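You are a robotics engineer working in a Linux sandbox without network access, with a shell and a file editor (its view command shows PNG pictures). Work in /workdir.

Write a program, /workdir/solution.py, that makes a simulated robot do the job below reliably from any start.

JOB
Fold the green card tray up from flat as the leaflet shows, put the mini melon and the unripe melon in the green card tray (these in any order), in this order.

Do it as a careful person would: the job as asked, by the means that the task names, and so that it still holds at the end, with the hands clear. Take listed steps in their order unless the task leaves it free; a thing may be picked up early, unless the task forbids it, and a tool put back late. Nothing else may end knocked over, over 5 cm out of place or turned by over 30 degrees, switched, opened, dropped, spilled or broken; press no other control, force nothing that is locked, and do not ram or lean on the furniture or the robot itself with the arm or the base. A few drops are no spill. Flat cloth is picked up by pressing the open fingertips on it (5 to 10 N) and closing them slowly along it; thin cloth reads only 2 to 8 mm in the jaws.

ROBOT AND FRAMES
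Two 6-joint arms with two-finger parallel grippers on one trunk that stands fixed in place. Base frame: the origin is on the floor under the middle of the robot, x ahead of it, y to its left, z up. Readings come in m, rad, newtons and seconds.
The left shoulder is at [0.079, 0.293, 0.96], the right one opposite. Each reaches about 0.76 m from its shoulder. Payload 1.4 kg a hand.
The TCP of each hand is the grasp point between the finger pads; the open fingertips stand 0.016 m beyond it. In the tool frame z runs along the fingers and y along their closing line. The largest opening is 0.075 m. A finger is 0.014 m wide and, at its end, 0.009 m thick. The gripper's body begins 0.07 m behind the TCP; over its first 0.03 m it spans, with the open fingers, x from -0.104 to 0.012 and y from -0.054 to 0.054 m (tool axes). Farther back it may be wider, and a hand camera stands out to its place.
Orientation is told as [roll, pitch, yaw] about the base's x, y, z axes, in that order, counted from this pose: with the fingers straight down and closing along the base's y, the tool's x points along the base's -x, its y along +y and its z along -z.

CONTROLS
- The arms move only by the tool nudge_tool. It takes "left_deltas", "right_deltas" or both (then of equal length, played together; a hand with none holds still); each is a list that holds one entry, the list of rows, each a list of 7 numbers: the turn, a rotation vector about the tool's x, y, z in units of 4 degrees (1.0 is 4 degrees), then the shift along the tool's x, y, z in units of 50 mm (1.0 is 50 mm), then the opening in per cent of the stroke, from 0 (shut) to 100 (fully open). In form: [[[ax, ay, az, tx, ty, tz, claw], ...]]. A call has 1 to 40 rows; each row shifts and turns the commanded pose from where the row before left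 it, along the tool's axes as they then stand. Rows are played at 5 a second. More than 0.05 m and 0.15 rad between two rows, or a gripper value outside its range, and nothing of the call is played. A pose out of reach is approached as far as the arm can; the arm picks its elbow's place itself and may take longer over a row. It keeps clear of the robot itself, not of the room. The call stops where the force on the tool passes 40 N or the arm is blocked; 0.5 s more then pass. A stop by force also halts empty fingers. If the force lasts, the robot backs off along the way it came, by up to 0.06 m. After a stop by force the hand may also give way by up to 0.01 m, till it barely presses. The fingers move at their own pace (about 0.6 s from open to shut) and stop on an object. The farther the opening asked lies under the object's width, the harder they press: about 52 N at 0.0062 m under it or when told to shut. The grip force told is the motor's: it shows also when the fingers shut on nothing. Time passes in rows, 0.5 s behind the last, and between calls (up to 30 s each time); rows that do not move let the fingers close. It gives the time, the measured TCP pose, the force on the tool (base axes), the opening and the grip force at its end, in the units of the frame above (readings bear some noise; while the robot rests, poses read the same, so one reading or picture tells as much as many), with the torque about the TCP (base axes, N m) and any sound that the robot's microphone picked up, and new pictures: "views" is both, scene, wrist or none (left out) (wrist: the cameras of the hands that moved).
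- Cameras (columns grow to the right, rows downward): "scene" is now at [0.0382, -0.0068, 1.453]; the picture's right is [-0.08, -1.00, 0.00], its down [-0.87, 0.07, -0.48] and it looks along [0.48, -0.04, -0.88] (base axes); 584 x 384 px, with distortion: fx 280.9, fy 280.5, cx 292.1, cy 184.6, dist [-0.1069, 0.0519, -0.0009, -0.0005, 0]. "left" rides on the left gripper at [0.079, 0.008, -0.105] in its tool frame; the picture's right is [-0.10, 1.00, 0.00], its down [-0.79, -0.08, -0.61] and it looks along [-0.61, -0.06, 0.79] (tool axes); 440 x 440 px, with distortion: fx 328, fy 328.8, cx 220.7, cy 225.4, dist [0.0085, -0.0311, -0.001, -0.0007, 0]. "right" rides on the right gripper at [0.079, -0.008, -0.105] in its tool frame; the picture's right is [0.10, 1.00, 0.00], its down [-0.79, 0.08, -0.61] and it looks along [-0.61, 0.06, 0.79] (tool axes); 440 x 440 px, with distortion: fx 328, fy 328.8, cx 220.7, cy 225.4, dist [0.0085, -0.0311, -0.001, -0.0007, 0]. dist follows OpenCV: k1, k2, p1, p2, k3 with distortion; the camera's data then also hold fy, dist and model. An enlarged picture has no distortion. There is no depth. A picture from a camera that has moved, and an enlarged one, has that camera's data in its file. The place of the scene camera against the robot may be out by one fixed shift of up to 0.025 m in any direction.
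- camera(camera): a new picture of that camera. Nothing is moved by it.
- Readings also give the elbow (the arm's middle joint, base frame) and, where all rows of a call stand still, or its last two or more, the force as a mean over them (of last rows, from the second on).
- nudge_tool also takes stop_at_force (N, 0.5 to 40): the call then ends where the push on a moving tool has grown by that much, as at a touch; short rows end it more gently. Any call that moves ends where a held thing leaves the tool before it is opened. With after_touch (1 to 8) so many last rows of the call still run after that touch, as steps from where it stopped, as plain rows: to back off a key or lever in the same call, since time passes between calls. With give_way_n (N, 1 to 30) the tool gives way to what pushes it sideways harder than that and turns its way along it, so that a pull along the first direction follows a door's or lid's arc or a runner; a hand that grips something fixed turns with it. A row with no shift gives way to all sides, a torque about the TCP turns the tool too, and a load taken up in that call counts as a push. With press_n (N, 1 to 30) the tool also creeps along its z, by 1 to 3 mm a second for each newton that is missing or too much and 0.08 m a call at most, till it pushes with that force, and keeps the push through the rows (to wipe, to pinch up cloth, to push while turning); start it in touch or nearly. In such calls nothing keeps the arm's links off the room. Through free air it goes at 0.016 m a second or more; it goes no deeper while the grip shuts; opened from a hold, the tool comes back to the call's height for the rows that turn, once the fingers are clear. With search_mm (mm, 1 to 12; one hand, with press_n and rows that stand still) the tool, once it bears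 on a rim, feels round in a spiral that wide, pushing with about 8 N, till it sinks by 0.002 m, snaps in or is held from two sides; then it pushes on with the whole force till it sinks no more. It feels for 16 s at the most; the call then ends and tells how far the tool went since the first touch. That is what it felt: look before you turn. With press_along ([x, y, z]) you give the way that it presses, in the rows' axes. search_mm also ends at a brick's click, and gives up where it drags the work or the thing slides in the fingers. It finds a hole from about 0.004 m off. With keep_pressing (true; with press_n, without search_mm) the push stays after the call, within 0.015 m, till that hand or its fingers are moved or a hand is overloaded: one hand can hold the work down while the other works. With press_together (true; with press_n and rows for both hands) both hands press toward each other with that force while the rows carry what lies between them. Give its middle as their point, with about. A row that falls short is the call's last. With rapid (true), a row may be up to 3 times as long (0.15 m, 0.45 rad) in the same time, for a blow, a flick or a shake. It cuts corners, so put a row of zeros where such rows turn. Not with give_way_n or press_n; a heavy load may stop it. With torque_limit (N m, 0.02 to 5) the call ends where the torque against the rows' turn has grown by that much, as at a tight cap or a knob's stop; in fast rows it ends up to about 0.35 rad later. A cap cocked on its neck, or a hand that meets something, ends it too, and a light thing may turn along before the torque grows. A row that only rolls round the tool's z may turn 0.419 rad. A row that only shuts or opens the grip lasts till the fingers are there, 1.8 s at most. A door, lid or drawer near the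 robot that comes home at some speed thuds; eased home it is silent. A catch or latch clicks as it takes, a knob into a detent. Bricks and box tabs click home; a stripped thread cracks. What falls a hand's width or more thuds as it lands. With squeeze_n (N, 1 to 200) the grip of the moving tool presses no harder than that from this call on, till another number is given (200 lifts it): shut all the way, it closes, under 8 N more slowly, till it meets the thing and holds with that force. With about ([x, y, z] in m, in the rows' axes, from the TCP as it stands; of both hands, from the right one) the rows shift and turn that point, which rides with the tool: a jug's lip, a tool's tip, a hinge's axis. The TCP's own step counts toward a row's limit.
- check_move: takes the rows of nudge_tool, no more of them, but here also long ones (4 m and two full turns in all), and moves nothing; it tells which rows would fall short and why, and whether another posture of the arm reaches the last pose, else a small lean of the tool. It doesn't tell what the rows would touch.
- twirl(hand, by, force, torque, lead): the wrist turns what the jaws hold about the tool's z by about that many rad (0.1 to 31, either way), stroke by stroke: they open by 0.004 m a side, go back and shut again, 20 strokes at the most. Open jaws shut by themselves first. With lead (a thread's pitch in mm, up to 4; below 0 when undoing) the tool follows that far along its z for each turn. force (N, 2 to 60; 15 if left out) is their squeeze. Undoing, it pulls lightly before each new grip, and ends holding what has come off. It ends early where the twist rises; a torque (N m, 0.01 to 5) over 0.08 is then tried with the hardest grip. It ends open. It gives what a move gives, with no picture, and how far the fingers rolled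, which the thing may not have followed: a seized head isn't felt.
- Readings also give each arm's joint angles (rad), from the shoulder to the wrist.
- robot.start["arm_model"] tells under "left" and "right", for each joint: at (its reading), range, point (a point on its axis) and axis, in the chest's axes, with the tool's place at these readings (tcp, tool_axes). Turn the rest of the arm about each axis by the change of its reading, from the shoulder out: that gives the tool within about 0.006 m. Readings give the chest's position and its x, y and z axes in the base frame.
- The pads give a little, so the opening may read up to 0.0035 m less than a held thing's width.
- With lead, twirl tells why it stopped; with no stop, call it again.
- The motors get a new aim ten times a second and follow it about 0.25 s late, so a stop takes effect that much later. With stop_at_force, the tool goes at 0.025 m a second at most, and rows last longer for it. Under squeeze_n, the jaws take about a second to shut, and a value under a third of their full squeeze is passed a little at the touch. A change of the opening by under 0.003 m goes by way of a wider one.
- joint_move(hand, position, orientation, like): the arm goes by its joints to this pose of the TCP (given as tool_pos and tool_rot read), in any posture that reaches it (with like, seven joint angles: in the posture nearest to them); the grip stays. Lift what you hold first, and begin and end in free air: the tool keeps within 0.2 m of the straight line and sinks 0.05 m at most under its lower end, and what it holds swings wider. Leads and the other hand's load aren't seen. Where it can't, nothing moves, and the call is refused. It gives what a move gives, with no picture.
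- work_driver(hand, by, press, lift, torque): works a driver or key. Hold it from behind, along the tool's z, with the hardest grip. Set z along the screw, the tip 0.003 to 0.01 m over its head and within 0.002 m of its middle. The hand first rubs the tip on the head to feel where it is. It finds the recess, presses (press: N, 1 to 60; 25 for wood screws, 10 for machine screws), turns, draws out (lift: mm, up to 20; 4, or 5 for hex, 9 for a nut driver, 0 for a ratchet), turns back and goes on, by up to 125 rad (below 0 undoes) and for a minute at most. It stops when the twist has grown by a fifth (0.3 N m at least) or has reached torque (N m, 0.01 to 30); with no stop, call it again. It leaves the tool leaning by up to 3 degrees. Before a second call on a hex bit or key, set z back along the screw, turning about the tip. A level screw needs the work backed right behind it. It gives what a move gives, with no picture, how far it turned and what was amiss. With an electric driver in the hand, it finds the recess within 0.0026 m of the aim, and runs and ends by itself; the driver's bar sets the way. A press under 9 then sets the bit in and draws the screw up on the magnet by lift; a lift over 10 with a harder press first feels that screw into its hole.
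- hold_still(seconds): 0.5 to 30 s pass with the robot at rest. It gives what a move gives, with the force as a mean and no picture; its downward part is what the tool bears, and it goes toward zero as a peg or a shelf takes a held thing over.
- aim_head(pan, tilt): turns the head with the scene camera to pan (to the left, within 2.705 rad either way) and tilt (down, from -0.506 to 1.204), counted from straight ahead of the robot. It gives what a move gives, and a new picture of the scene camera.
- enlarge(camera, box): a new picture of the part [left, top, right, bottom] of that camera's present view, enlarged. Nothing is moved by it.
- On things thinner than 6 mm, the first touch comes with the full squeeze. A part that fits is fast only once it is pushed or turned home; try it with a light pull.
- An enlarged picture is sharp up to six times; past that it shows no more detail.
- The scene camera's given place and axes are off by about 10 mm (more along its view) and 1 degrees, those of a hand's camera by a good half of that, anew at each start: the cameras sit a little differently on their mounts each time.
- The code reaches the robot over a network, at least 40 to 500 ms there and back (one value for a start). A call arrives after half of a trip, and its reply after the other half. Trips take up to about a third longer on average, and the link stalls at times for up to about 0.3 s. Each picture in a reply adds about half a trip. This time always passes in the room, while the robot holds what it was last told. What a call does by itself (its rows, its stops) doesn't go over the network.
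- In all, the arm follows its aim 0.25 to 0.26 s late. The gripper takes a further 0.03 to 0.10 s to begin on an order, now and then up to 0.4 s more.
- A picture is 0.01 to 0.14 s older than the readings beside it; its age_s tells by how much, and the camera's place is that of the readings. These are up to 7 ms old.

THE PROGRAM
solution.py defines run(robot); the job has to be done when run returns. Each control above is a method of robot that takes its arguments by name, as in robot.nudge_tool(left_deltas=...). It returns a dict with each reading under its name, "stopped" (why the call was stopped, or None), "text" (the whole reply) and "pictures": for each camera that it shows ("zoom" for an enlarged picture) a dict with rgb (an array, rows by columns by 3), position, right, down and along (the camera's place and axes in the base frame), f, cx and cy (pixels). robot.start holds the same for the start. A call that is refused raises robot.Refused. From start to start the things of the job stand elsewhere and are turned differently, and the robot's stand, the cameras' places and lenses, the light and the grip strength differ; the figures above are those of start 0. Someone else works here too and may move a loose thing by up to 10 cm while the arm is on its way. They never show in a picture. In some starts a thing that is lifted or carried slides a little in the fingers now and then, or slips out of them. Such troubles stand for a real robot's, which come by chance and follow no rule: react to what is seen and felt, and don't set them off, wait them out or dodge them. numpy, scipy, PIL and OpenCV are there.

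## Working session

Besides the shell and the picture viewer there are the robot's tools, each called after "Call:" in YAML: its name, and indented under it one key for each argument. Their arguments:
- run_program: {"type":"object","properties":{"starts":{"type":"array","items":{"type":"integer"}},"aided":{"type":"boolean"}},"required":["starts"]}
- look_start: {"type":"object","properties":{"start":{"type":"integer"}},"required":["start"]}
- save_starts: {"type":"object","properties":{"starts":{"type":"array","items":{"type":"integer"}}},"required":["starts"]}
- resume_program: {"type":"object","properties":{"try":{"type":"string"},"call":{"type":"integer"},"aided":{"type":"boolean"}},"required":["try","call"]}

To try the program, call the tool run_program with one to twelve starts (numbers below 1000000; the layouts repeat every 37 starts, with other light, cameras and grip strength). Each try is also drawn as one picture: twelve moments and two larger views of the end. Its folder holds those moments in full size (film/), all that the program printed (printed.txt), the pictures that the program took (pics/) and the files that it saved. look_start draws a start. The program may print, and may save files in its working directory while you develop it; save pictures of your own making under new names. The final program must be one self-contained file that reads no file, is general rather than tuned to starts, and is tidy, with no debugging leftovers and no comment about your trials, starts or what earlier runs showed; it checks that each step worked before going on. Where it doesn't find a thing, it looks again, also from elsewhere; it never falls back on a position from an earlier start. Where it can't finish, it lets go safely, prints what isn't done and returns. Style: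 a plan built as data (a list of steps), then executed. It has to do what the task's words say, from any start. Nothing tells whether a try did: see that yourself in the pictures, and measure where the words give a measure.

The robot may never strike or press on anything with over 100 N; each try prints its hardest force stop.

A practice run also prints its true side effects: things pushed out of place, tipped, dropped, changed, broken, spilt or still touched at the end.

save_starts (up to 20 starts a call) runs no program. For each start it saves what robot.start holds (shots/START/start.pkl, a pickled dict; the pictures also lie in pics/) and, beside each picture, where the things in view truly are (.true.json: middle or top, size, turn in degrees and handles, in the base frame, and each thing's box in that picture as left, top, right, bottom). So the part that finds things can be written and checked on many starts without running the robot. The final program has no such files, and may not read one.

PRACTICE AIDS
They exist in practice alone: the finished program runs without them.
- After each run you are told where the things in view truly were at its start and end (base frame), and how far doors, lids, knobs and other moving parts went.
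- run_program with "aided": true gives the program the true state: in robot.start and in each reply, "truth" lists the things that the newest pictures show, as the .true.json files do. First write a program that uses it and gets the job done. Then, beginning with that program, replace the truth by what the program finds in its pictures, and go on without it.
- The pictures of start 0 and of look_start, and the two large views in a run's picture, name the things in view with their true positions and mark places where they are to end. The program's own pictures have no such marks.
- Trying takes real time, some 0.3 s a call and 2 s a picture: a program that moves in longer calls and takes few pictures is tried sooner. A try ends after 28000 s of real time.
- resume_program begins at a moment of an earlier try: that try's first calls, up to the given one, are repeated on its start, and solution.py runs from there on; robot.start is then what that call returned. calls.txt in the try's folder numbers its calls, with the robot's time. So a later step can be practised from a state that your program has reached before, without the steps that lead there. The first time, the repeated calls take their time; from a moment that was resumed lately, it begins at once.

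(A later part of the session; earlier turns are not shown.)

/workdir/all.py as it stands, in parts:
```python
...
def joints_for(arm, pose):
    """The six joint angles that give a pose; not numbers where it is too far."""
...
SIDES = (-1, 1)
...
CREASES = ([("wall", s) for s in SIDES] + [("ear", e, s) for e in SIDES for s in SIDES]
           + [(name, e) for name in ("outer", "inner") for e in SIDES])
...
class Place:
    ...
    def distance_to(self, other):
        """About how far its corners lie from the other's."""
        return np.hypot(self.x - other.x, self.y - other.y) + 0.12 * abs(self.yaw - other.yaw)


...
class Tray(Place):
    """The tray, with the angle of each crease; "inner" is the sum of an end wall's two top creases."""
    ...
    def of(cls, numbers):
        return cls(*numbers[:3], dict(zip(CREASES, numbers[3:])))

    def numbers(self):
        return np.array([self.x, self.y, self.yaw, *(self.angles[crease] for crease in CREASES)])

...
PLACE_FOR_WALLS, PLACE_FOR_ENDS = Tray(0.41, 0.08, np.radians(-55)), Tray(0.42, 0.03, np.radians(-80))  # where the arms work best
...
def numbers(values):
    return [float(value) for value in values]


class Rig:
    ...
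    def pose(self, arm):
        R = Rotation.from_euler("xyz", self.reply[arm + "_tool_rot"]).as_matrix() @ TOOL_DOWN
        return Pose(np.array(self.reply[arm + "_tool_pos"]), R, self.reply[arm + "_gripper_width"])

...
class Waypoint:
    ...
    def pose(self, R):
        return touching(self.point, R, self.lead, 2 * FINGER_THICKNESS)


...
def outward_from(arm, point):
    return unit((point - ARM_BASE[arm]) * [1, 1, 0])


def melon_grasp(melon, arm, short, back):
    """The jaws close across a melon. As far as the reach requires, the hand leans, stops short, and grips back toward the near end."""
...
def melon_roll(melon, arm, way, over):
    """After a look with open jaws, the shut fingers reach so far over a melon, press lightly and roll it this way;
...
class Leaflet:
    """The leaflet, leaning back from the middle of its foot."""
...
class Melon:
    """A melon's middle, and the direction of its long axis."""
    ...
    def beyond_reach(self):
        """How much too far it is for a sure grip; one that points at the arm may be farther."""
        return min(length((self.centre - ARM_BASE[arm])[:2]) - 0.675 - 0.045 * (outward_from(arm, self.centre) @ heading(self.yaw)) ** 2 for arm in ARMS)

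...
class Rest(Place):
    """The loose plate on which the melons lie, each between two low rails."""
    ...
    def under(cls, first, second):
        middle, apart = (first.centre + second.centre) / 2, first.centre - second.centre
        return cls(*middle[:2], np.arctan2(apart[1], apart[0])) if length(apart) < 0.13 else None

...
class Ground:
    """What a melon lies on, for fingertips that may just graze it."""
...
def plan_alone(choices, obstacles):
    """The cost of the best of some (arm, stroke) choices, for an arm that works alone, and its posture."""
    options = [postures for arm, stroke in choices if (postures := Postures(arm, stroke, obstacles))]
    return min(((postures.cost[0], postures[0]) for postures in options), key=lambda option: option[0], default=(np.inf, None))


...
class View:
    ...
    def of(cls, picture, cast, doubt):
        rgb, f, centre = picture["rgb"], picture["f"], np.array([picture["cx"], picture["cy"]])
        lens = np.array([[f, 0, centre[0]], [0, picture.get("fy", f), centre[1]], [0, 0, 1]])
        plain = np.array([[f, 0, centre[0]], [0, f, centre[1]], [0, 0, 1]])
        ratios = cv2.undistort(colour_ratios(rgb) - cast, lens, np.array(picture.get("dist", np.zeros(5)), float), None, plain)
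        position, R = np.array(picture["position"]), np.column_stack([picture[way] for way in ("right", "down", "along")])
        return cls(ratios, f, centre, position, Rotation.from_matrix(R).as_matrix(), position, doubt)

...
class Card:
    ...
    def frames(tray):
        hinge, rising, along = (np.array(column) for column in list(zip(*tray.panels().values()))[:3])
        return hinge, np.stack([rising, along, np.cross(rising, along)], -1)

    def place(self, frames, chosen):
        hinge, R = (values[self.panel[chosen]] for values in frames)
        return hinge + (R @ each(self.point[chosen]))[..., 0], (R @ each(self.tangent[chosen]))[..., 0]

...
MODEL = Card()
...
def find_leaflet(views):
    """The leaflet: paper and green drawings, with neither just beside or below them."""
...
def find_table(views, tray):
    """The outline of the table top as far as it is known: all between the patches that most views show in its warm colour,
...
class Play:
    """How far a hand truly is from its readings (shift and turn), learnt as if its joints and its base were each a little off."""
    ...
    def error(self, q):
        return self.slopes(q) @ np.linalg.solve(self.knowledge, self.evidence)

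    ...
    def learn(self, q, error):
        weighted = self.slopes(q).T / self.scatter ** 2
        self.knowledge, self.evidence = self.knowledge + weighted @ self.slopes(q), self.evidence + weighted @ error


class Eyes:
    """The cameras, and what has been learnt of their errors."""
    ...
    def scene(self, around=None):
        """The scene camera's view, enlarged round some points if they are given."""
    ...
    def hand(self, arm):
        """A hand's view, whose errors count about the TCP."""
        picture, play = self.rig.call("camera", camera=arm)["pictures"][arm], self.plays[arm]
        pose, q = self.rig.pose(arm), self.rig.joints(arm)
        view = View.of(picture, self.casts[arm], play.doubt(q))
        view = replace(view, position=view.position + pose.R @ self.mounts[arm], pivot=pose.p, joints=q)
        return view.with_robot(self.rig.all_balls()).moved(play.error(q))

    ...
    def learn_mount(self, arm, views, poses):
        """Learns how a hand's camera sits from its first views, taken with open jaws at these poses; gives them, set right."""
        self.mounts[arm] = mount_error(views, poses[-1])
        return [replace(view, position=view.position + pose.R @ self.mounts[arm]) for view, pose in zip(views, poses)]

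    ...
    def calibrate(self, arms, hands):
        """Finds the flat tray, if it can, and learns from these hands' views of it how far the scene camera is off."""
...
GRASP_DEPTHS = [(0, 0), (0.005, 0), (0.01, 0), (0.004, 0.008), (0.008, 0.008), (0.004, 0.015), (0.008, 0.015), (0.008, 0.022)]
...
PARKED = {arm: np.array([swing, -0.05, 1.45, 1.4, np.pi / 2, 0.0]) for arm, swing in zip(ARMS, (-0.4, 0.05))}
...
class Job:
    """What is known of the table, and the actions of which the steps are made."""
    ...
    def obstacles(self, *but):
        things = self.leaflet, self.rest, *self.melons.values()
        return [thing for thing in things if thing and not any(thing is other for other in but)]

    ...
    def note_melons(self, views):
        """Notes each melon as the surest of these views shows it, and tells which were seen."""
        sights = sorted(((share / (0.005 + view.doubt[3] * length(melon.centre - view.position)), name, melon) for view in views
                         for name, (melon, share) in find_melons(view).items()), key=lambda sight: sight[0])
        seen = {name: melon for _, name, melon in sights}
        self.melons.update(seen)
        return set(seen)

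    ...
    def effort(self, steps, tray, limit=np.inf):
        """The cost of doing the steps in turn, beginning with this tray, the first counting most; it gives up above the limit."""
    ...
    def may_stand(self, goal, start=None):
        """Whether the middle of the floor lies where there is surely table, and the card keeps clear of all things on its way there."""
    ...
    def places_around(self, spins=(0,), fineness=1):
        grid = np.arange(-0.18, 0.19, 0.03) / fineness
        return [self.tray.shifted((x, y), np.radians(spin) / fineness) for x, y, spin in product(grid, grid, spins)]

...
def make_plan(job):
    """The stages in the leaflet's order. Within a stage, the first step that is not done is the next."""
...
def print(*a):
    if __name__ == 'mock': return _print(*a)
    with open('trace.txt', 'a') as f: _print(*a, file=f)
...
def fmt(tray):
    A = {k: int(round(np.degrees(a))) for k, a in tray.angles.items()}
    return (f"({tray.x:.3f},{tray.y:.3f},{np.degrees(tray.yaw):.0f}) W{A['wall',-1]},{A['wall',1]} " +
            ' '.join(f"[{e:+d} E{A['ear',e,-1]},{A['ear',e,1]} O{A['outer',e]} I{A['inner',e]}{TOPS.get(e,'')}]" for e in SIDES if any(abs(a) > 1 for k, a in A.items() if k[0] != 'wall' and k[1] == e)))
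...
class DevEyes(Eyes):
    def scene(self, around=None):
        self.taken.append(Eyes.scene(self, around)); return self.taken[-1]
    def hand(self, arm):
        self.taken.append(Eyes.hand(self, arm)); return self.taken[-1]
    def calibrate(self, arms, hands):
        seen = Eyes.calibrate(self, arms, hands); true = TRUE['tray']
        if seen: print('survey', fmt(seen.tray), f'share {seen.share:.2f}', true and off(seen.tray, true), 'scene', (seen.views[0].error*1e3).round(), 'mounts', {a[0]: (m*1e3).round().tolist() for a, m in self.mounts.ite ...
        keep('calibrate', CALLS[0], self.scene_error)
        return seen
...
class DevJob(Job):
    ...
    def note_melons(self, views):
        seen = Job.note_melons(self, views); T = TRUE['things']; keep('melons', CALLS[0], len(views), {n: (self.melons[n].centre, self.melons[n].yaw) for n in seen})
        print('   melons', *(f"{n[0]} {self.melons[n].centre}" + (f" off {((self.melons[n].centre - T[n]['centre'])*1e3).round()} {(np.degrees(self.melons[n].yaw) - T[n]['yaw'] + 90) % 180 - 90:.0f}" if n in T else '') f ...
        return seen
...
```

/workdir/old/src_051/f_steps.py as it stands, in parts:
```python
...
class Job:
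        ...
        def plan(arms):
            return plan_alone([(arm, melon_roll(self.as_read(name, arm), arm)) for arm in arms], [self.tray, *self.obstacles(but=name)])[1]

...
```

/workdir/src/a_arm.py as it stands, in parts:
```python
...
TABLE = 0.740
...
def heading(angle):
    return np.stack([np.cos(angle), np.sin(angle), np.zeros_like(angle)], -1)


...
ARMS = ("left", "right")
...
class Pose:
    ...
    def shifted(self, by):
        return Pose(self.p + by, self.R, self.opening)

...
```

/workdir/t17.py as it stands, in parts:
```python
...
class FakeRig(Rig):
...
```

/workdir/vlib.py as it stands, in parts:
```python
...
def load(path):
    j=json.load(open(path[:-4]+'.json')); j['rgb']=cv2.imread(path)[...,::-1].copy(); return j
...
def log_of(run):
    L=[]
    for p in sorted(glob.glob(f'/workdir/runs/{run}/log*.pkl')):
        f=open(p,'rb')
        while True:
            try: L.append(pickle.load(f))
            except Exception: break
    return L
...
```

```bash
cd /workdir && sed -n '/^def outward_from/,$p' src/d_plan.py; cat mock.py | head -70
```

```text
def outward_from(arm, point):
    return unit((point - ARM_BASE[arm]) * [1, 1, 0])


def melon_grasp(melon, arm, short, back):
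    """The jaws close across a melon. As far as the reach requires, the hand leans, stops short, and grips back toward the near end."""
    axis, outward = heading(melon.yaw), outward_from(arm, melon.centre)
    point = melon.centre + UP * 0.002 - axis * np.sign(axis @ outward) * back
    path = [Grasp(point, opening=opening, offset=(0, 0, short + more), axis=axis)
            for more, opening in (*((more, FULL_OPENING) for more in (0.1, 0.055, 0.028, 0)), (0, 0))]
    return Stroke(path, outward, [(np.zeros(3), (short / 0.011) ** 2 + (back / 0.016) ** 2)],
                  [(-np.tan(tilt), tilt ** 2) for tilt in np.radians([0, 12, 22, 30, 36, 41, 45, 48, 51, 54, 57, 60])],
                  both_ways((0, 0), (0.25, 0.1), (0.5, 0.4)), [(roll, 0) for roll in range(0, 360, 12)], [],
                  toll=lambda R: (R[..., 1] @ axis / 0.4) ** 2 + (R[..., 2, 1] / 0.6) ** 2, slack=0.0005)


def melon_roll(melon, arm, way, over):
    """After a look with open jaws, the shut fingers reach so far over a melon, press lightly and roll it this way;
    they stop before the tips are past its top."""
    outward = outward_from(arm, melon.centre)
    lengthwise = abs(outward @ way)
    start = melon.centre + UP * MELON_WIDE + outward * over - way * (0.027 - 0.021 * lengthwise)
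    end = start + way * (0.058 + (2 * over - 0.03) * lengthwise)
    path = [Grip(start + UP * 0.033, opening=FULL_OPENING, offset=(0, 0, 0.076)), Waypoint(start + UP * 0.018), Waypoint(start),
            *(Waypoint(point, force=-UP * ROLL_FORCE) for point in (start, start, end, end))]
    return Stroke(path, outward, [(np.zeros(3), 100 * (0.02 - over))], [(-np.tan(tilt), abs(tilt - 1.1)) for tilt in np.radians(np.arange(48, 77, 4))],
                  both_ways((0, 0), (0.5, 0.2)), [(roll, 0) for roll in (70, 90, 110, 250, 270, 290)], [], slack=0.002)


def melon_lay(tray, held, spin, others):
    """A held melon is laid about level and turned by spin, clear of the walls and the others, and best near an end."""
    melon = Melon(tray.at(0, 0, CARD + MELON_WIDE + 0.003), tray.yaw + spin)
    path = [Grip(melon.centre, opening=held.width + 0.014, offset=held.offset + [0, 0, more]) for more in (0.05, 0)]
    spots = []
    for u, v in product(np.linspace(-0.075, 0.075, 9), (-0.02, 0, 0.02)):
        balls = melon.shifted(tray.way(u, v)).balls()
        room = np.min([tray.room_for(balls, ["floor"]), *(other.room_for(balls) for other in others)])
        spots.append((tray.way(u, v), 100 * max(0.018 - room, 0) + 20 * (room < 0.003) + 25 * max(0.055 - abs(u), 0) * (not others)))
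    leans = [(-np.tan(held.pitch + tilt), toll) for tilt, toll in both_ways((0, 0), (0.2, 0.2), (0.4, 0.7), (0.6, 1.5), (0.85, 2.8)) if abs(held.pitch + tilt) < 1.2]
    return Stroke(path, heading(melon.yaw), spots, leans, both_ways((0, 0), (0.2, 0.3)), [(0, 0)], [tray], margin=0.008, slack=0.008)


@dataclass
class Held:
    """A melon in the jaws: where its middle is in the tool's axes, and the pitch of its long axis from the tool's x toward z."""
    name: str
    arm: str
    width: float
    offset: np.ndarray
    pitch: float


@dataclass
class Leaflet:
    """The leaflet, leaning back from the middle of its foot."""
    foot: np.ndarray
    back: np.ndarray

    def room_for(self, balls):
        d = balls[..., :3] - self.foot
        behind, beside, height = d @ self.back, np.abs(d @ np.cross(UP, self.back)) - 0.21, d[..., 2]
        before = np.maximum.reduce([height * 0.588 - behind * 0.809, height - 0.265, behind - 0.2, -behind])
        return np.where(np.minimum(before, beside) > 0, np.hypot(before, beside), np.maximum(before, beside)) - balls[..., 3]


@dataclass
class Melon:
    """A melon's middle, and the direction of its long axis."""
    centre: np.ndarray
    yaw: float

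    def balls(self, count=3):
        along = np.linspace(-1, 1, count)
        radii = MELON_WIDE - 0.0015 * along ** 2
        return np.column_stack([self.centre + each(along * (MELON_LONG - radii[0])) * heading(self.yaw), radii])

    def shifted(self, by):
        return replace(self, centre=self.centre + by)

    def beyond_reach(self):
        """How much too far it is for a sure grip; one that points at the arm may be farther."""
        return min(length((self.centre - ARM_BASE[arm])[:2]) - 0.675 - 0.045 * (outward_from(arm, self.centre) @ heading(self.yaw)) ** 2 for arm in ARMS)

    def room_for(self, balls):
        return np.min([length(balls[..., :3] - own[:3]) - own[3] for own in self.balls()], 0) - balls[..., 3]


class Rest(Place):
    """The loose plate on which the melons lie, each between two low rails."""

    @classmethod
    def under(cls, first, second):
        middle, apart = (first.centre + second.centre) / 2, first.centre - second.centre
        return cls(*middle[:2], np.arctan2(apart[1], apart[0])) if length(apart) < 0.13 else None

    def room_for(self, balls):
        return (np.abs(self.local(balls[..., :3])) - [REST_LONG, REST_WIDE, REST_TOP]).max(-1) - balls[..., 3]

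    def bears(self, melon):
        return (np.abs(self.local(melon.centre)[:2]) < [REST_LONG, REST_WIDE]).all()


@dataclass
class Ground:
    """What a melon lies on, for fingertips that may just graze it."""
    height: float

    def room_for(self, balls):
        return 2 * (balls[..., 2] - balls[..., 3] - self.height)


def room_by_plate(points):
    return length(points - np.clip(points, *SHOULDER_PLATE))


def catches(tray):
    """Whether raised card is so near the robot that it may catch under its shoulder plate."""
    return room_by_plate(tray.corners()).min() < 0.018


def room_in_scene(balls, obstacles):
    """The least gap of an arm to the table, the robot's shoulder plate and the things that stand about."""
    body, hand = balls[..., FINGERS_END:, :], balls[..., :HAND_END + 6, :]
    plate = room_by_plate(hand[..., :3]) - hand[..., 3] - 0.015
    gaps = [body[..., 2] - body[..., 3] - TABLE, plate, *(thing.room_for(balls) for thing in obstacles)]
    return np.min([gap.min(-1) for gap in gaps], 0)


class Postures:
    """All the ways in which an arm can do a stroke, the cheapest first; tight spots add to the cost."""

    def __init__(self, arm, stroke, obstacles):
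        R, shift, cost = stroke.options()
        self.arm, self.path = arm, stroke.path
        self.keys = [self.path[i] for i in np.unique(np.linspace(0, len(self.path) - 1, 5).round().astype(int))]
        poses = [key.pose(R).shifted(shift) for key in self.keys]
        q = np.stack([joints_for(arm, pose) for pose in poses], 1)
        aims = np.stack([pushing_joints(arm, pose, key.force) for pose, key in zip(poses, self.keys)], 1)
        above = np.stack([joints_for(arm, poses[i].shifted(UP * up - self.keys[i].lead * 0.015)) for i, up in ((-1, 0.04), (0, 0.04), (0, 0.085))], 1)
        above[:, 2] = np.where(np.isnan(above[:, 2]).any(1)[:, None], above[:, 1], above[:, 2])
        before = joints_for(arm, poses[0].shifted(-self.keys[0].lead * 0.012))[:, None]
        room = joint_room(np.hstack([q, aims, before, above[:, :2]])).min(1)
        openings = np.stack([pose.opening for pose in poses + poses[:1] * 2], 1)
        cost += np.interp(spare_reach(np.hstack([q, before])).min(1) / stroke.slack, [0.15, 0.6, 1.3], [3, 0.8, 0])
        R, shift, cost, q, aims, openings, room = (values[room > 0.03] for values in (R, shift, cost, q, np.hstack([aims, above[:, 1:]]), openings, room))
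        balls = arm_balls(arm, q, openings[:, :-2])
        clear, card = room_in_scene(balls, obstacles).min(1), stroke.room_for(balls).min(1)
        cost += 4 * np.maximum(0.25 - room, 0) + 50 * np.maximum(0.03 - clear, 0) + 100 * np.maximum(stroke.margin - card, 0)
        order = [i for i in np.argsort(cost) if clear[i] > 0.008 and card[i] > stroke.margin - 0.006]
        self.R, self.shift, self.cost = R[order], shift[order], cost[order]
        self.balls = arm_balls(arm, aims[order], openings[order])

    def __len__(self):
        return len(self.cost)

    def __getitem__(self, i):
        return Posture(self.arm, self.R[i], self.shift[i], self.path)

    def best_beside(self, spots, balls, costs, gap=ARM_GAP):
        """The best of these postures beside any of some arms that hold the tray at spots, as (cost, hold, posture).
        Twisting the tray about the spot costs, and so does crowding: the two balls that come nearest in the best pair
        so far are tried on all pairs, till the best one has no nearer balls."""
        twist = np.max([np.abs(np.cross(key.point + self.shift - spots[:, None], key.force)[..., 2]) for key in self.keys], 0)
        costs, own = each(costs) + self.cost + 3 * twist ** 2, self.balls.reshape(len(self), -1, 4)
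        spare = np.full(costs.shape, 0.014)
        while (spare > 0).any():
            totals = np.where(spare > 0, costs + 30 * (0.014 - spare), np.inf)
            hold, posture = np.unravel_index(totals.argmin(), totals.shape)
            gaps = ball_gaps(balls[hold], own[posture]) - gap
            if gaps.min() > spare[hold, posture] - 1e-4:
                return totals[hold, posture], hold, posture
            theirs, ours = np.unravel_index(gaps.argmin(), gaps.shape)
            spare = np.minimum(spare, ball_gaps(balls[:, theirs], own[:, ours]) - gap)
        return np.inf, None, None


def plan_hold(holding, stroke, obstacles):
    """The cost of the best way for one arm to hold the tray while the other does a stroke, and that hold."""
    best = np.inf, None
    for arm in ARMS:
        if (postures := Postures(arm, stroke, obstacles)) and postures.cost[0] < best[0] and (holds := Postures(OTHER[arm], holding, obstacles)):
            cost, index, _ = postures.best_beside(holds.path[0].point + holds.shift, holds.balls[:, 0], holds.cost)
            if cost < best[0]:
                best = cost, holds[index]
    return best


def plan_alone(choices, obstacles):
    """The cost of the best of some (arm, stroke) choices, for an arm that works alone, and its posture."""
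    options = [postures for arm, stroke in choices if (postures := Postures(arm, stroke, obstacles))]
    return min(((postures.cost[0], postures[0]) for postures in options), key=lambda option: option[0], default=(np.inf, None))


"""Kinematic smoke test: python3 mock.py START [-v].  Strokes are assumed to work, the eyes are faked (-e: real eyes on the start pictures)."""
import os; os.environ['OMP_NUM_THREADS']=os.environ['OPENBLAS_NUM_THREADS']='1'
import sys, json, pickle, time, io, contextlib, numpy as np
G = {'__name__': 'mock'}; import types; sys.modules['mock'] = types.ModuleType('mock'); exec(compile(open('/workdir/sol_full.py' if '-m' not in sys.argv else '/workdir/solution.py').read(), 'solution.py', 'exec'), G); globals().update({k: v for k, v in G.items() if not k.startswith('__') and k != 'print'})
class Refused(Exception): pass
class Robot:
    Refused = Refused
    def __init__(s, N):
        s.start = pickle.load(open(f'/workdir/shots/{N}/start.pkl', 'rb')); s.clock = 0; s.calls = 0; s.N = N; s.least = 0; s.heard = ''
        s.things = {t['name'].replace('green card tray ', ''): t for c in ('scene', 'left', 'right') for t in json.load(open(f'/workdir/shots/{N}/pics/000_{c}.true.json'))['things']}
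        s.P = {a: Pose(np.array(s.start[a+'_tool_pos']), Rotation.from_euler('xyz', s.start[a+'_tool_rot']).as_matrix() @ TOOL_DOWN, .075) for a in ARMS}
    def reply(s, stopped=None, **k):
        s.calls += 1; r = dict(stopped=stopped, text='', clock=s.clock, heard=s.heard, **k); s.heard = ''
        for a, P in s.P.items():
            P = P.shifted(UP * max(0, TABLE - P.tip[2]))
            q = joints_for(a, P)
            if joint_room(q) < -0.03:
                far = 0
                while np.isnan(q).any(): P = P.shifted(-.002 * unit(P.p - ARM_BASE[a])); q = joints_for(a, P); far += 2
                print('   MOCK out of range', a, far or q.round(2))
            r.update({a+'_tool_pos': list(P.p), a+'_tool_rot': list(Rotation.from_matrix(P.R @ TOOL_DOWN).as_euler('xyz')), a+'_gripper_width': max(P.opening, s.least),
                      a+'_joint angles': list(np.insert(q, 2, 0)), a+'_wrist_force': [0, 0, 3000 * max(0, TABLE - s.P[a].tip[2]) + 9 * (s.least > 0 and P.p[2] < TABLE + .036)], a+'_finger_force': 0})
        return r
    def nudge_tool(s, squeeze_n=None, **k):
        s.clock += .7
        if squeeze_n: s.least = .053 * (squeeze_n == MELON_SQUEEZE)
        for a in ARMS:
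            for row in k.get(a+'_deltas', [[]])[0]:
                row = np.array(row); P = s.P[a]; s.clock += .2
                assert len(k[a+'_deltas'][0]) <= 40 and length(row[3:6]) <= 1 and length(row[:3])*np.radians(4) <= .15 and np.isfinite(row).all(), row
                s.P[a] = P = Pose(P.p + P.R @ row[3:6]*.05, P.R @ turn(row[:3]*np.radians(4)), row[6]*.00075)
        return s.reply()
    def joint_move(s, hand, position, **k): s.clock += 1; s.P[hand] = Pose(np.array(position), s.P[hand].R, s.P[hand].opening); return s.reply()
    def hold_still(s, seconds): s.clock += seconds; return s.reply()
    def camera(s, camera): return s.reply(pictures={camera: s.start['pictures'][camera]})
    def enlarge(s, camera, box): return s.reply(pictures={'zoom': s.start['pictures'][camera]})
class MockJob(DevJob):
    def __init__(s, robot):
        DevJob.__init__(s, robot); T = robot.things; e = s.eyes
        s.true = {k: Melon(np.array(T[k]['centre']), np.radians(T[k]['yaw'])) for k in MELONS}
        if '-e' in sys.argv: return
        e.hand = e.scene = lambda *a: e.whole_scene
        V = replace(e.whole_scene, error=np.zeros(6))
        e.calibrate = lambda arms, hands: Sighting(tray_from_truth(T), [V]*7, np.full(7, 99), np.full(7, 99))
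        e.sight = lambda tray, arms, *a: Sighting(tray, [V]*(1+len(arms)), np.full(1, 99), np.full(1, 99))
        G['find_leaflet'] = lambda *a: Leaflet(*pickle.load(open('/workdir/leaf.pkl', 'rb'))[robot.N % 37])
        if os.environ.get('LEAF'): x, y, w = map(float, os.environ['LEAF'].split(',')); G['find_leaflet'] = lambda *a: Leaflet(np.array([x, y, TABLE]), heading(np.radians(w)))
        if os.environ.get('TRAY'): X, Y, W = map(float, os.environ['TRAY'].split(',')); e.calibrate = lambda arms, hands: Sighting(Tray(X, Y, np.radians(W)), [V]*7, np.full(7, 99), np.full(7, 99))
        def fake_table(views, tray):
            tabs = pickle.load(open('/workdir/tabs.pkl', 'rb')); N = robot.N % 37
            if N in tabs: return tabs[N]
            if N == 26: return tabs[6]
            n = heading(np.pi/4); h = tabs[21][:, 0]
            return np.float32(h + n[:2] * min((tray.corners() @ n).min() + .01 - (h @ n[:2]).min(), .01))[:, None]
        G['find_table'] = fake_table
        G['find_melons'] = lambda *a: {k: (m, 1) for k, m in s.true.items() if not (s.held and s.held.name == k)}
    def note(s, tag, arm):
        if tag == 'rolled': k = s.step.melon; s.true[k] = s.true[k].shifted(s.way_to_roll(k) * .034); print('MOCK roll', s.step.name[9], s.rig.reply['clock'] // 1)
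        if tag == 'pressed': s.rig.clicks += 2
        if tag.startswith('laid'): s.true[s.held.name] = Melon(s.rig.pose(arm).p + s.rig.pose(arm).R @ s.held.offset + UP * .014, np.arctan2(*s.rig.pose(arm).R[1::-1, 0]))
        DevJob.note(s, tag, arm)
    def begin(s, step): s.step = step; DevJob.begin(s, step)
    def get_set(s, step):
        stroke = step.stroke(s.tray); s.costs.append(plan_hold(step.hold(s.tray, stroke.trays), stroke, s.obstacles())[0]); return DevJob.get_set(s, step)
    costs = []
G['JOB'] = MockJob; G['pushing'] = lambda arm, pose, force: pose
def one(N):
    R = Robot(N); out = io.StringIO(); t0 = time.process_time(); MockJob.costs = []
    with contextlib.redirect_stdout(out):
        try: G['run'](R)
```

```bash
cd /workdir && sed -i 's/\[V\]\*7, np.full/[V]*7, None, np.full/g; s/\[V\]\*(1+len(arms)), np.full/[V]*(1+len(arms)), None, np.full/' mock.py && head -3 runs/059_start310/trace.txt | cut -c1-200; cat > t64.py <<'EOF'
from vlib import *
leaf=Leaflet(np.array([.539,.374,TABLE])-heading(np.radians(43))*.0965+[.008,.006,0],heading(np.radians(43)))
tray=Tray(.39,.055,np.radians(-86),{c:(np.pi if c[0]=='inner' else np.pi/2) for c in CREASES})
for d in (-.01,0,.01,.02,.03):
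  m=Melon(np.array([.769,.079,.772])+d*outward_from('left',np.array([.769,.079,.772])),np.radians(151))
  way=min((heading(m.yaw+s*np.pi/2) for s in SIDES),key=lambda w:m.shifted(w*.06).beyond_reach())
  out=f'{d:+.2f} beyond {m.beyond_reach():.3f} gain {m.beyond_reach()-m.shifted(way*.06).beyond_reach():.3f} way {way[:2].round(2)}'
  for name,obs in (('all',[Ground(.741),tray,leaf]),('noleaf',[Ground(.741),tray]),('notray',[Ground(.741),leaf])):
    r=plan_alone([(a,melon_roll(m,a,way,o)) for a in ARMS for o in (.02,.014,.008,.002)],obs)
    g=plan_alone([(a,melon_grasp(m,a,s,b)) for a in ARMS for s,b in GRASP_DEPTHS],obs)
    out+=f' | {name} roll {r[0]:.1f}{r[1].arm[0] if r[1] else ""} grasp {g[0]:.1f}{g[1].arm[0] if g[1] else ""}'
  print(out)
EOF
python3 t64.py; grep -h "roll the unripe\|pick up the unripe" -A7 runs/05[5-8]_start{51,88,125}/trace.txt 2>/dev/null | grep -v "^--" | cut -c1-130 | head -40; sed -n '/^def joints_for/,/^def /p;/^def spare_reach/,/^def /p;/^def joint_room/,/^def /p' src/a_arm.py | head -60
```

```text
survey (0.307,0.243,-55) W1,-2  share 0.93 None scene [ 12.   8. -16.  10. -14.  15.] mounts {'l': [-0.0, -10.0, 9.0], 'r': [4.0, -5.0, 3.0]}
   melons m [ 0.726 -0.003  0.771] u [0.777 0.083 0.772]
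leaflet [0.481 0.307] 41 False
-0.01 beyond 0.014 gain 0.011 way [-0.48 -0.87] | all roll 1.1l grasp 4.4l | noleaf roll 0.0l grasp 3.7l | notray roll 1.1l grasp 4.4l
+0.00 beyond 0.024 gain 0.011 way [-0.48 -0.87] | all roll 1.2l grasp 6.1l | noleaf roll 0.2l grasp 4.6l | notray roll 1.2l grasp 6.1l
+0.01 beyond 0.034 gain 0.011 way [-0.48 -0.87] | all roll 2.0l grasp 7.5l | noleaf roll 0.8l grasp 6.1l | notray roll 2.0l grasp 7.5l
+0.02 beyond 0.044 gain 0.011 way [-0.48 -0.87] | all roll 3.1l grasp inf | noleaf roll 1.8l grasp inf | notray roll 3.1l grasp inf
+0.03 beyond 0.054 gain 0.011 way [-0.48 -0.87] | all roll inf grasp inf | noleaf roll 3.6l grasp inf | notray roll inf grasp inf
== #564 1130s roll the unripe melon nearer
   melons m [0.385 0.027 0.772] off [3. 2. 2.] 3 u [0.778 0.088 0.772] off [ 8.  7. -0.] 0
   roll l 0/33 tilt 72 slope 72 cam 0.1 skew 18
   MOVED the unripe melon is not where it was l [-27. 373. 117.] F[-2. -5.  3.] w74.8
== #568 1141s roll the unripe melon nearer
   melons m [0.385 0.027 0.772] off [3. 2. 2.] 2 u [0.778 0.088 0.772] off [ 8.  7. -0.] 1
   roll l 0/33 tilt 72 slope 72 cam 0.1 skew 18
   MOVED the unripe melon is not where it was l [-26. 373. 113.] F[-1. -4.  1.] w74.8
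== #573 1159s roll the unripe melon nearer
   melons m [0.385 0.027 0.772] off [3. 2. 2.] 2 u [0.778 0.088 0.771] off [ 8.  7. -1.] -0
   roll l 0/33 tilt 72 slope 72 cam 0.1 skew 18
   MOVED the unripe melon is not where it was l [-27. 374. 113.] F[-1. -4.  2.] w74.8
== #578 1176s roll the unripe melon nearer
   melons m [0.385 0.027 0.772] off [3. 2. 2.] 3 u [0.778 0.088 0.772] off [ 8.  7. -0.] -0
   roll l 0/33 tilt 72 slope 72 cam 0.1 skew 18
   MOVED the unripe melon is not where it was l [-25. 370. 111.] F[-2. -4.  2.] w74.8
== #583 1193s roll the unripe melon nearer
   melons m [0.385 0.026 0.772] off [3. 1. 2.] 3 u [0.778 0.088 0.772] off [ 8.  7. -0.] 0
   roll l 0/33 tilt 72 slope 72 cam 0.1 skew 18
   MOVED the unripe melon is not where it was l [-28. 372. 112.] F[-1. -2.  0.] w74.8
== #588 1210s roll the unripe melon nearer
   melons m [0.385 0.027 0.772] off [3. 2. 2.] 2 u [0.778 0.088 0.772] off [ 8.  7. -0.] -0
   roll l 0/33 tilt 72 slope 72 cam 0.1 skew 18
   MOVED the unripe melon is not where it was l [-29. 373. 115.] F[-0. -3.  2.] w74.8
== #593 1228s roll the unripe melon nearer
   melons m [0.385 0.027 0.772] off [3. 2. 2.] 3 u [0.778 0.088 0.772] off [ 8.  7. -0.] -1
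   roll l 0/33 tilt 72 slope 72 cam 0.1 skew 18
   MOVED the unripe melon is not where it was l [-27. 375. 113.] F[-1. -4.  2.] w74.8
== #598 1245s roll the unripe melon nearer
   melons m [0.385 0.027 0.772] off [3. 2. 2.] 1 u [0.778 0.088 0.772] off [ 8.  7. -0.] -1
   roll l 0/33 tilt 72 slope 72 cam 0.1 skew 18
   MOVED the unripe melon is not where it was l [-28. 371. 113.] F[-1. -3.  2.] w74.8
== #603 1262s roll the unripe melon nearer
   melons m [0.385 0.027 0.772] off [3. 2. 2.] 3 u [0.778 0.088 0.771] off [ 8.  7. -1.] -0
   roll l 0/33 tilt 72 slope 72 cam 0.1 skew 18
   MOVED the unripe melon is not where it was l [-28. 374. 113.] F[-1. -3.  2.] w74.8
== #608 1280s roll the unripe melon nearer
   melons m [0.385 0.027 0.772] off [3. 2. 2.] 2 u [0.778 0.088 0.772] off [ 8.  7. -0.] -1
   roll l 0/33 tilt 72 slope 72 cam 0.1 skew 18
   MOVED the unripe melon is not where it was l [-26. 374. 112.] F[-2. -4.  1.] w74.8
def joints_for(arm, pose):
    """The six joint angles that give a pose; not numbers where it is too far."""
    wrist = pose.p - pose.R @ WRIST_TO_TCP - ARM_BASE[arm]
    swing = np.arctan2(wrist[..., 1], wrist[..., 0])
    out, z = heading(swing), pose.R[..., 2]
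    yaw = np.arcsin(np.clip(dot(z, heading(swing + np.pi / 2)), -1, 1))
    pitch = np.arctan2(dot(z, out), z[..., 2]) % (2 * np.pi)
    ahead = dot(wrist, out) - SHOULDER - WRIST * np.sin(pitch)
    above = wrist[..., 2] - WRIST * np.cos(pitch)
    cosine = (ahead ** 2 + above ** 2 - UPPER_ARM ** 2 - FOREARM ** 2) / (2 * UPPER_ARM * FOREARM)
    elbow = np.arccos(np.where(np.abs(cosine) <= 1, cosine, np.nan))
    shoulder = np.arctan2(ahead, above) - np.arctan2(FOREARM * np.sin(elbow), UPPER_ARM + FOREARM * cosine)
    unrolled = out * each(np.cos(pitch)) - UP * each(np.sin(pitch))
    roll = np.arctan2(-dot(unrolled, pose.R[..., 1]), dot(unrolled, pose.R[..., 0]))
    m = MIRROR[arm]
    return np.stack([m * swing, shoulder, elbow + ELBOW_BEND, pitch - shoulder - elbow - ELBOW_BEND,
                     np.pi / 2 - m * yaw, m * roll], -1)


def joint_room(q):
def joint_room(q):
    """How far the nearest joint is from the end of its range."""
    return np.nan_to_num(np.minimum(q - JOINT_LOW, JOINT_HIGH - q).min(-1), nan=-1.0)


def spare_reach(q):
def spare_reach(q):
    """About how much farther the arm could stretch."""
    return 0.0645 * ((q[..., 2] - ELBOW_BEND) ** 2 - (JOINT_LOW[2] - ELBOW_BEND) ** 2)


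def chain(arm, q, opening=0.0):
```

```bash
cd /workdir && cat > t65.py <<'EOF'
from vlib import *
run=sys.argv[1]; L=log_of(run); calls={it[1]:it for it in L if it[0]=='call'}
plays={a:Play(a) for a in ARMS}
for it in L:
    if it[0]=='sight' and it[11]>.78:
        for a,e in zip(it[4],it[10][1:]):
            n=next(k for k in range(it[1],it[2]+1) if calls[k][3].get('camera')==a); plays[a].learn(np.delete(calls[n][4][a+'_joint angles'],2),e)
leaf=Leaflet(np.array([.481,.307,TABLE]),heading(np.radians(41)))
tray=Tray(.39,.055,np.radians(-86),{c:(np.pi if c[0]=='inner' else np.pi/2) for c in CREASES})
m=Melon(np.array([.777,.085,.772]),np.radians(151)); way=np.array([-.48,-.87,0])
p=plan_alone([('left',melon_roll(m.shifted([-.01,0,0]),'left',way,.002))],[tray,leaf])[1]
q=joints_for('left',p.pose(3)); print('parked',(plays['left'].error(PARKED['left'])*1e3).round(),'target',(plays['left'].error(q)*1e3).round())
for e in (plays['left'].error(PARKED['left'])[:3],plays['left'].error(q)[:3]):
  M=m.shifted(-e); obs=[Ground(M.centre[2]-.031),tray,leaf]
  print([f"{o}: {plan_alone([('left',melon_roll(M,'left',way,o))],obs)[0]:.1f}" for o in (.008,.002,-.004,-.01,-.016)])
  for M2 in (M,M.shifted(way*.034),M.shifted(way*.068)):
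    print([f"{s,b}: {plan_alone([('left',melon_grasp(M2,'left',s,b))],obs)[0]:.1f}" for s,b in GRASP_DEPTHS[-3:]+[(.012,.022),(.008,.028)]])
EOF
python3 t65.py 059_start310; ls -d runs/*_start{51,88,125,162,199} 2>/dev/null; for r in runs/057_start125 runs/056_start125; do [ -f $r/trace.txt ] && python3 tr.py ${r:5:3} 125 "roll the unripe|roll unripe" | cut -c1-700 | head; done
```

```text
runs/051_start51
runs/054_start88
runs/056_start125
--- 125
#564 1130s roll unripe melon nearer; melons m [.385 .027 .772] off [3 2 2] 3 u [.778 .088 .772] off [8 7 -0] 0; roll l 0/33 tilt 72 slope 72 cam .1 skew 18; MOVED unripe melon is not where it was l [-27 373 117] F[-2 -5 3] w74.8
#568 1141s roll unripe melon nearer; melons m [.385 .027 .772] off [3 2 2] 2 u [.778 .088 .772] off [8 7 -0] 1; roll l 0/33 tilt 72 slope 72 cam .1 skew 18; MOVED unripe melon is not where it was l [-26 373 113] F[-1 -4 1] w74.8
#573 1159s roll unripe melon nearer; melons m [.385 .027 .772] off [3 2 2] 2 u [.778 .088 .771] off [8 7 -1] -0; roll l 0/33 tilt 72 slope 72 cam .1 skew 18; MOVED unripe melon is not where it was l [-27 374 113] F[-1 -4 2] w74.8
#578 1176s roll unripe melon nearer; melons m [.385 .027 .772] off [3 2 2] 3 u [.778 .088 .772] off [8 7 -0] -0; roll l 0/33 tilt 72 slope 72 cam .1 skew 18; MOVED unripe melon is not where it was l [-25 370 111] F[-2 -4 2] w74.8
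#583 1193s roll unripe melon nearer; melons m [.385 .026 .772] off [3 1 2] 3 u [.778 .088 .772] off [8 7 -0] 0; roll l 0/33 tilt 72 slope 72 cam .1 skew 18; MOVED unripe melon is not where it was l [-28 372 112] F[-1 -2 0] w74.8
#588 1210s roll unripe melon nearer; melons m [.385 .027 .772] off [3 2 2] 2 u [.778 .088 .772] off [8 7 -0] -0; roll l 0/33 tilt 72 slope 72 cam .1 skew 18; MOVED unripe melon is not where it was l [-29 373 115] F[-0 -3 2] w74.8
#593 1228s roll unripe melon nearer; melons m [.385 .027 .772] off [3 2 2] 3 u [.778 .088 .772] off [8 7 -0] -1; roll l 0/33 tilt 72 slope 72 cam .1 skew 18; MOVED unripe melon is not where it was l [-27 375 113] F[-1 -4 2] w74.8
#598 1245s roll unripe melon nearer; melons m [.385 .027 .772] off [3 2 2] 1 u [.778 .088 .772] off [8 7 -0] -1; roll l 0/33 tilt 72 slope 72 cam .1 skew 18; MOVED unripe melon is not where it was l [-28 371 113] F[-1 -3 2] w74.8
#603 1262s roll unripe melon nearer; melons m [.385 .027 .772] off [3 2 2] 3 u [.778 .088 .771] off [8 7 -1] -0; roll l 0/33 tilt 72 slope 72 cam .1 skew 18; MOVED unripe melon is not where it was l [-28 374 113] F[-1 -3 2] w74.8Traceback (most recent call last):
  File "/workdir/t65.py", line 12, in <module>
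    q=joints_for('left',p.pose(3)); print('parked',(plays['left'].error(PARKED['left'])*1e3).round(),'target',(plays['left'].error(q)*1e3).round())
                        ^^^^^^
AttributeError: 'NoneType' object has no attribute 'pose'
```

```bash
cd /workdir && python3 - <<'EOF'
s=open('t65.py').read()
s=s[:s.index("p=plan_alone")]+'''
p=plan_alone([('left',melon_roll(m.shifted([-.01,0,0]),'left',way,.002))],[tray])[1]
q=joints_for('left',p.pose(3)); print('parked',(plays['left'].error(PARKED['left'])*1e3).round(),'target',(plays['left'].error(q)*1e3).round())
class Lax:
    def __init__(s,t,by): s.t,s.by=t,by
    def room_for(s,b): return s.t.room_for(b)+s.by
for e in (plays['left'].error(PARKED['left'])[:3],plays['left'].error(q)[:3]):
 for lax in (0,.01,.02,1):
  M=m.shifted(-e); obs=[Ground(M.centre[2]-.031),tray,Lax(leaf,lax)]
  print(lax,'roll',*[f"{plan_alone([('left',melon_roll(M,'left',way,o))],obs)[0]:.1f}" for o in (.02,.008,.002,-.004,-.01,-.016)],end=' grasp ')
  for M2 in (M,M.shifted(way*.034),M.shifted(way*.068)):
    print(*[f"{plan_alone([('left',melon_grasp(M2,'left',s,b))],obs)[0]:.1f}" for s,b in GRASP_DEPTHS[-3:]+[(.012,.022),(.008,.028)]],end=' | ')
  print()
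'''
open('t65.py','w').write(s)
EOF
python3 t65.py 059_start310; ls runs/059_start310/film
```

```text
parked [  1.   5.   4.  18. -32.  11.] target [ -0.   1.  12. -13. -34.  10.]
0 roll inf inf inf inf inf 4.9 grasp inf inf inf 7.6 8.5 | inf inf 7.0 6.5 6.8 | inf 5.1 5.1 5.3 5.9 | 
0.01 roll inf 2.5 3.2 4.4 4.0 4.4 grasp inf inf inf 7.6 8.5 | inf inf 5.8 5.8 6.1 | inf 5.1 5.1 5.3 5.9 | 
0.02 roll 2.3 2.0 2.6 3.2 3.5 4.0 grasp inf inf inf 7.6 8.5 | inf inf 5.8 5.8 6.1 | inf 5.1 5.1 5.3 5.9 | 
1 roll 0.6 1.3 1.8 2.4 3.0 3.6 grasp inf inf inf 6.1 6.9 | inf inf 5.8 5.8 6.1 | inf 5.1 5.1 5.3 5.9 | 
0 roll inf inf inf inf inf 5.3 grasp inf inf inf inf inf | inf inf inf 7.4 inf | inf inf inf 6.2 6.6 | 
0.01 roll inf inf inf inf 4.4 4.8 grasp inf inf inf inf inf | inf inf inf 7.4 7.2 | inf inf inf 6.2 6.6 | 
0.02 roll inf 2.1 2.7 3.3 3.9 4.3 grasp inf inf inf inf inf | inf inf inf 7.4 7.2 | inf inf inf 6.2 6.6 | 
1 roll 0.8 1.3 1.8 2.4 3.0 3.6 grasp inf inf inf inf inf | inf inf inf 6.2 7.2 | inf inf inf 6.2 6.6 | 
00_0s.png
01_53s.png
02_186s.png
03_325s.png
04_526s.png
05_805s.png
06_1177s.png
07_1191s.png
08_1206s.png
09_1223s.png
10_1249s.png
11_1261s.png
```

View /workdir/runs/059_start310/film.png

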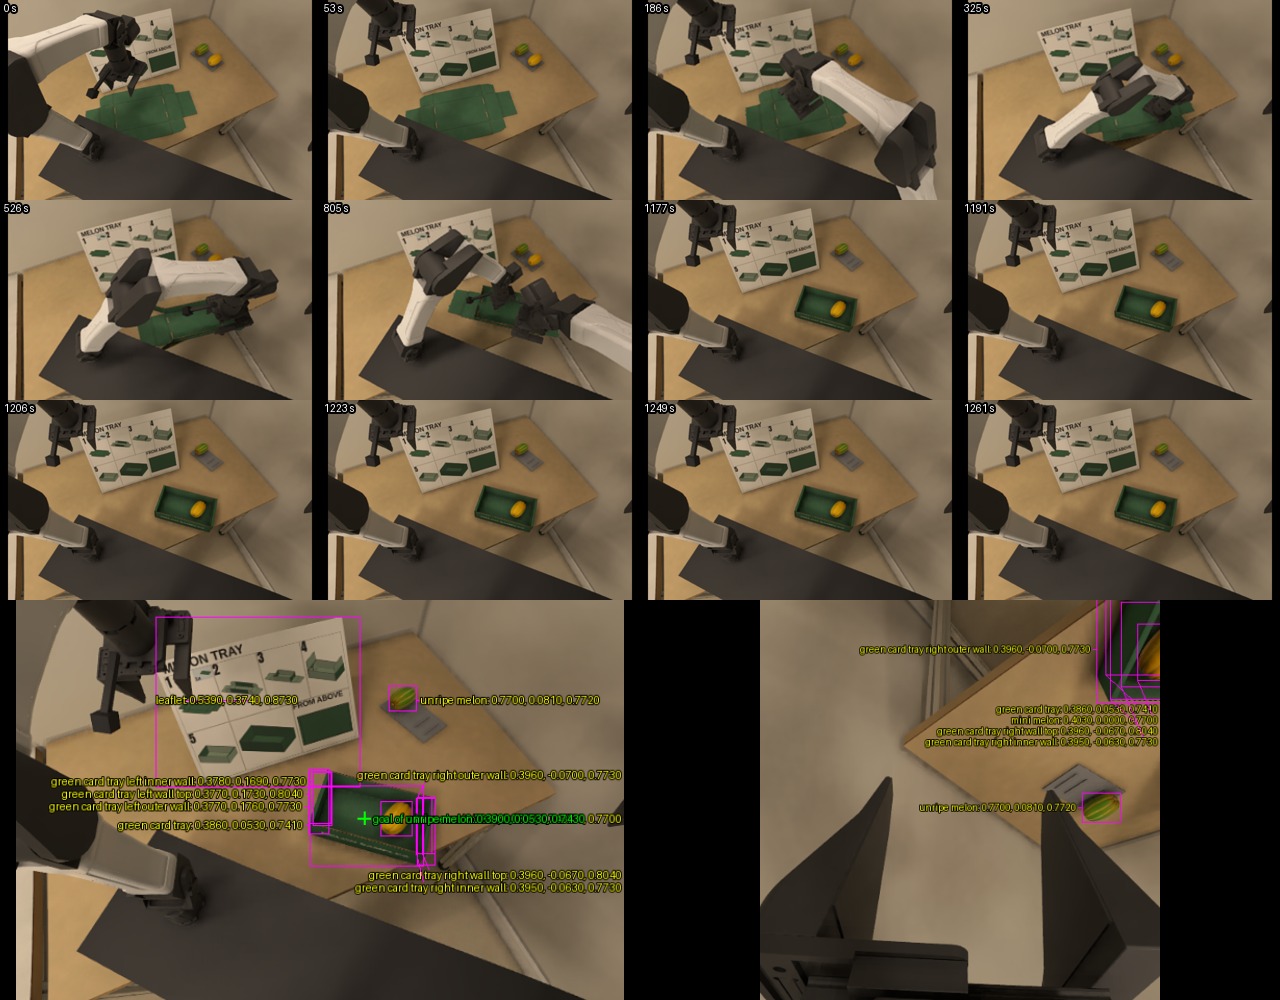

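```bash
cd /workdir && cat > t66.py <<'EOF'
exec(open('t17.py').read().split("if __name__")[0])
run=sys.argv[1]
L=log_of(run); FakeRig.N=int(run.split('start')[1]); rig=FakeRig(L); eyes=Eyes(rig); eyes.casts=rig.casts
last=next(it for it in L if it[0]=='calibrate')[1]; pics=[n for n in range(1,last+1) if rig.calls[n][5]]
arms=[];hands=[]
for arm in ARMS:
    V=[];P=[]
    for n in pics:
        if rig.calls[n][3]['camera']==arm: rig.span=[n]; V.append(eyes.hand(arm)); P.append(rig.pose(arm))
    for v in eyes.learn_mount(arm,V[-3:],P[-3:]): arms.append(arm); hands.append(v)
rig.span=pics; seen=eyes.calibrate(arms,hands); views=[eyes.scene(),*seen.views[1:]]
job=Job.__new__(Job); job.melons={}; job.cornered=True; job.pried=set(); job.clicks=Counter(); job.held=None
job.tray,job.leaflet,job.table=seen.tray,find_leaflet(views),find_table(views,seen.tray); job.note_melons(views); job.rest=Rest.under(*job.melons.values())
job.trays=[Tray.of(it[9]) for it in L if it[0]=='sight']
pickle.dump({k:(v if k in('table',) else v) for k,v in dict(table=job.table,leaf=(job.leaflet.foot,job.leaflet.back),melons={k:(m.centre,m.yaw) for k,m in job.melons.items()},trays=[t.numbers() for t in job.trays],first=seen.tray.numbers()).items()},open(f'/tmp/{run}.pkl','wb'))
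print(job.table[:,0].round(2).tolist())
EOF
python3 t66.py 059_start309; python3 t66.py 058_start198; python3 tr.py 058 198 | head -12 | cut -c1-200
cat > t67.py <<'EOF'
from vlib import *
def job_of(run):
    D=pickle.load(open(f'/tmp/{run}.pkl','rb')); job=Job.__new__(Job); job.cornered=True; job.pried=set(); job.clicks=Counter(); job.held=None
    job.table=D['table']; job.leaflet=Leaflet(*D['leaf']); job.melons={k:Melon(*v) for k,v in D['melons'].items()}; job.rest=Rest.under(*job.melons.values()); job.trays=[Tray.of(t) for t in D['trays']]; job.first=Tray.of(D['first']); job.tray=job.trays[-1]
    return job
if __name__=='__main__':
    job=job_of(sys.argv[1]); plan=make_plan(job); step=plan[0][1][6]; print(step.name,fmt(job.tray))
    rim=np.pad(MODEL.place(MODEL.frames(job.tray),slice(None,None,5))[0],((0,0),(0,1))); print([(type(o).__name__,round(o.room_for(rim).min(),3)) for o in job.obstacles()])
    places=sorted(job.places_around(range(-70,71,10)),key=lambda p:p.distance_to(PLACE_FOR_WALLS)+.5*p.distance_to(job.tray))
    ok=[p for p in places if job.may_stand(p)]; print(len(ok))
    for p in ok[:120:4]: print(fmt(p)[:19],round(job.effort([step],p)**.5,1),end='; ')
EOF
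python3 t67.py 059_start309
```

```text
[[0.8999999761581421, 0.30000001192092896], [0.3199999928474426, 0.6000000238418579], [0.27000001072883606, 0.6000000238418579], [0.11999999731779099, 0.33000001311302185], [0.11999999731779099, 0.3199999928474426], [0.10999999940395355, 0.23000000417232513], [0.10999999940395355, 0.2199999988079071], [0.10999999940395355, 0.20999999344348907], [0.11999999731779099, 0.20999999344348907], [0.18000000715255737, 0.019999999552965164], [0.1899999976158142, 0.019999999552965164], [0.20000000298023224, 0.019999999552965164], [0.38999998569488525, -0.18000000715255737], [0.44999998807907104, -0.23999999463558197], [0.47999998927116394, -0.25999999046325684], [0.6000000238418579, -0.3799999952316284], [0.6200000047683716, -0.3799999952316284], [0.7400000095367432, -0.2800000011920929], [0.75, -0.27000001072883606], [0.8799999952316284, -0.14000000059604645], [0.8999999761581421, -0.11999999731779099]]
[[0.8999999761581421, 0.23999999463558197], [0.8899999856948853, 0.25], [0.8500000238418579, 0.30000001192092896], [0.3199999928474426, 0.6000000238418579], [0.2800000011920929, 0.6000000238418579], [0.11999999731779099, 0.3199999928474426], [0.11999999731779099, 0.3199999928474426], [0.10999999940395355, 0.23000000417232513], [0.10999999940395355, 0.23000000417232513], [0.10999999940395355, 0.20999999344348907], [0.10999999940395355, 0.20999999344348907], [0.18000000715255737, 0.03999999910593033], [0.30000001192092896, -0.10000000149011612], [0.3100000023841858, -0.10000000149011612], [0.3199999928474426, -0.11999999731779099], [0.38999998569488525, -0.18000000715255737], [0.41999998688697815, -0.20999999344348907], [0.4399999976158142, -0.2199999988079071], [0.6000000238418579, -0.38999998569488525], [0.6200000047683716, -0.38999998569488525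], [0.8500000238418579, -0.17000000178813934], [0.8600000143051147, -0.1599999964237213], [0.8999999761581421, -0.11999999731779099]]
--- 198
survey (.307,.145,-57) W0,-1 share .92 11mm scene [1 2 -21 -13 -4 -2] mounts {'l': [-5.0, -5.0, 1.0], 'r': [-4.0, -2.0, 8.0]}; melons m [.558 -.156 .771] off [10 1 -1] 1 u [.563 -.057 .772] off [10 1 
#23 30s lift far W; hold [45 -14] l at [52 130 -4] z(-.13,.10) x-179; at edge 3 dz 1 True l [54 136 2] F[2 6 5] w.0; lifted l [55 117 42] F[2 9 -2] w.0 (.298,.147,-58) W0,36 ; SEE l (.306,.145,-57) W2
#44 110s half raise far W, to gain room; hold [45 -13] l at [72 127 -3] z(.00,-.23) x-180; pushed l [70 69 51] F[5 8 2] w.0 (.298,.147,-58) W0,90 ; SEE l (.306,.145,-57) W2,45
#57 drag to (.366,.205,-57) W; SEE l (.359,.201,-47) W2,46 [-1 E1,1] [+1 E2,1] s.82W off 9mm
#74 drag to (.366,.205,-57) W
#74 drag to (.366,.205,-57) W
#74 168s lift near W; hold [45 11] r at [69 -132 4] z(-.13,-.10) x179; at edge 4 dz 2 True r [71 -136 6] F[2 -9 -0] w.0; lifted r [72 -115 53] F[1 -13 2] w.0 (.351,.203,-47) W50,45 ; SEE r (.358,.202,
#99 drag to (.388,.202,-47) W; SEE l (.373,.196,-46) W21,46 [-1 E1,2] [+1 E1,2] s.73W off 9mm
#115 228s fold near W; hold [2 22] r at [59 -128 9] z(-.19,.23) x-177; pushed r [62 -54 54] F[-1 -10 1] w.0 (.364,.198,-46) W116,44 ; pushed -2 r [58 -34 30] F[5 -8 19] w.0 (.364,.198,-46) W150,44 [-1
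#144 273s fold far W; !! arms cannot reach that part of tray; SEE l (.373,.195,-46) W88,47 [-1 E-20,8] [+1 E-20,0] s.76W off 10mm E-++7
#156 300s fold far W; !! arms cannot reach that part of tray; SEE l (.374,.196,-46) W88,47 [-1 E-20,8] [+1 E-20,-1] s.72W off 11mm E-++7
fold the far long wall (0.380,0.226,-46) W87,50 [-1 E-20,8 O-1 I-1] [+1 E-19,2 O0 I-2]
[('Leaflet', np.float64(-0.014)), ('Rest', np.float64(0.02)), ('Melon', np.float64(0.14)), ('Melon', np.float64(0.053))]
1
(0.380,0.226,-46) W 7.0; 
```

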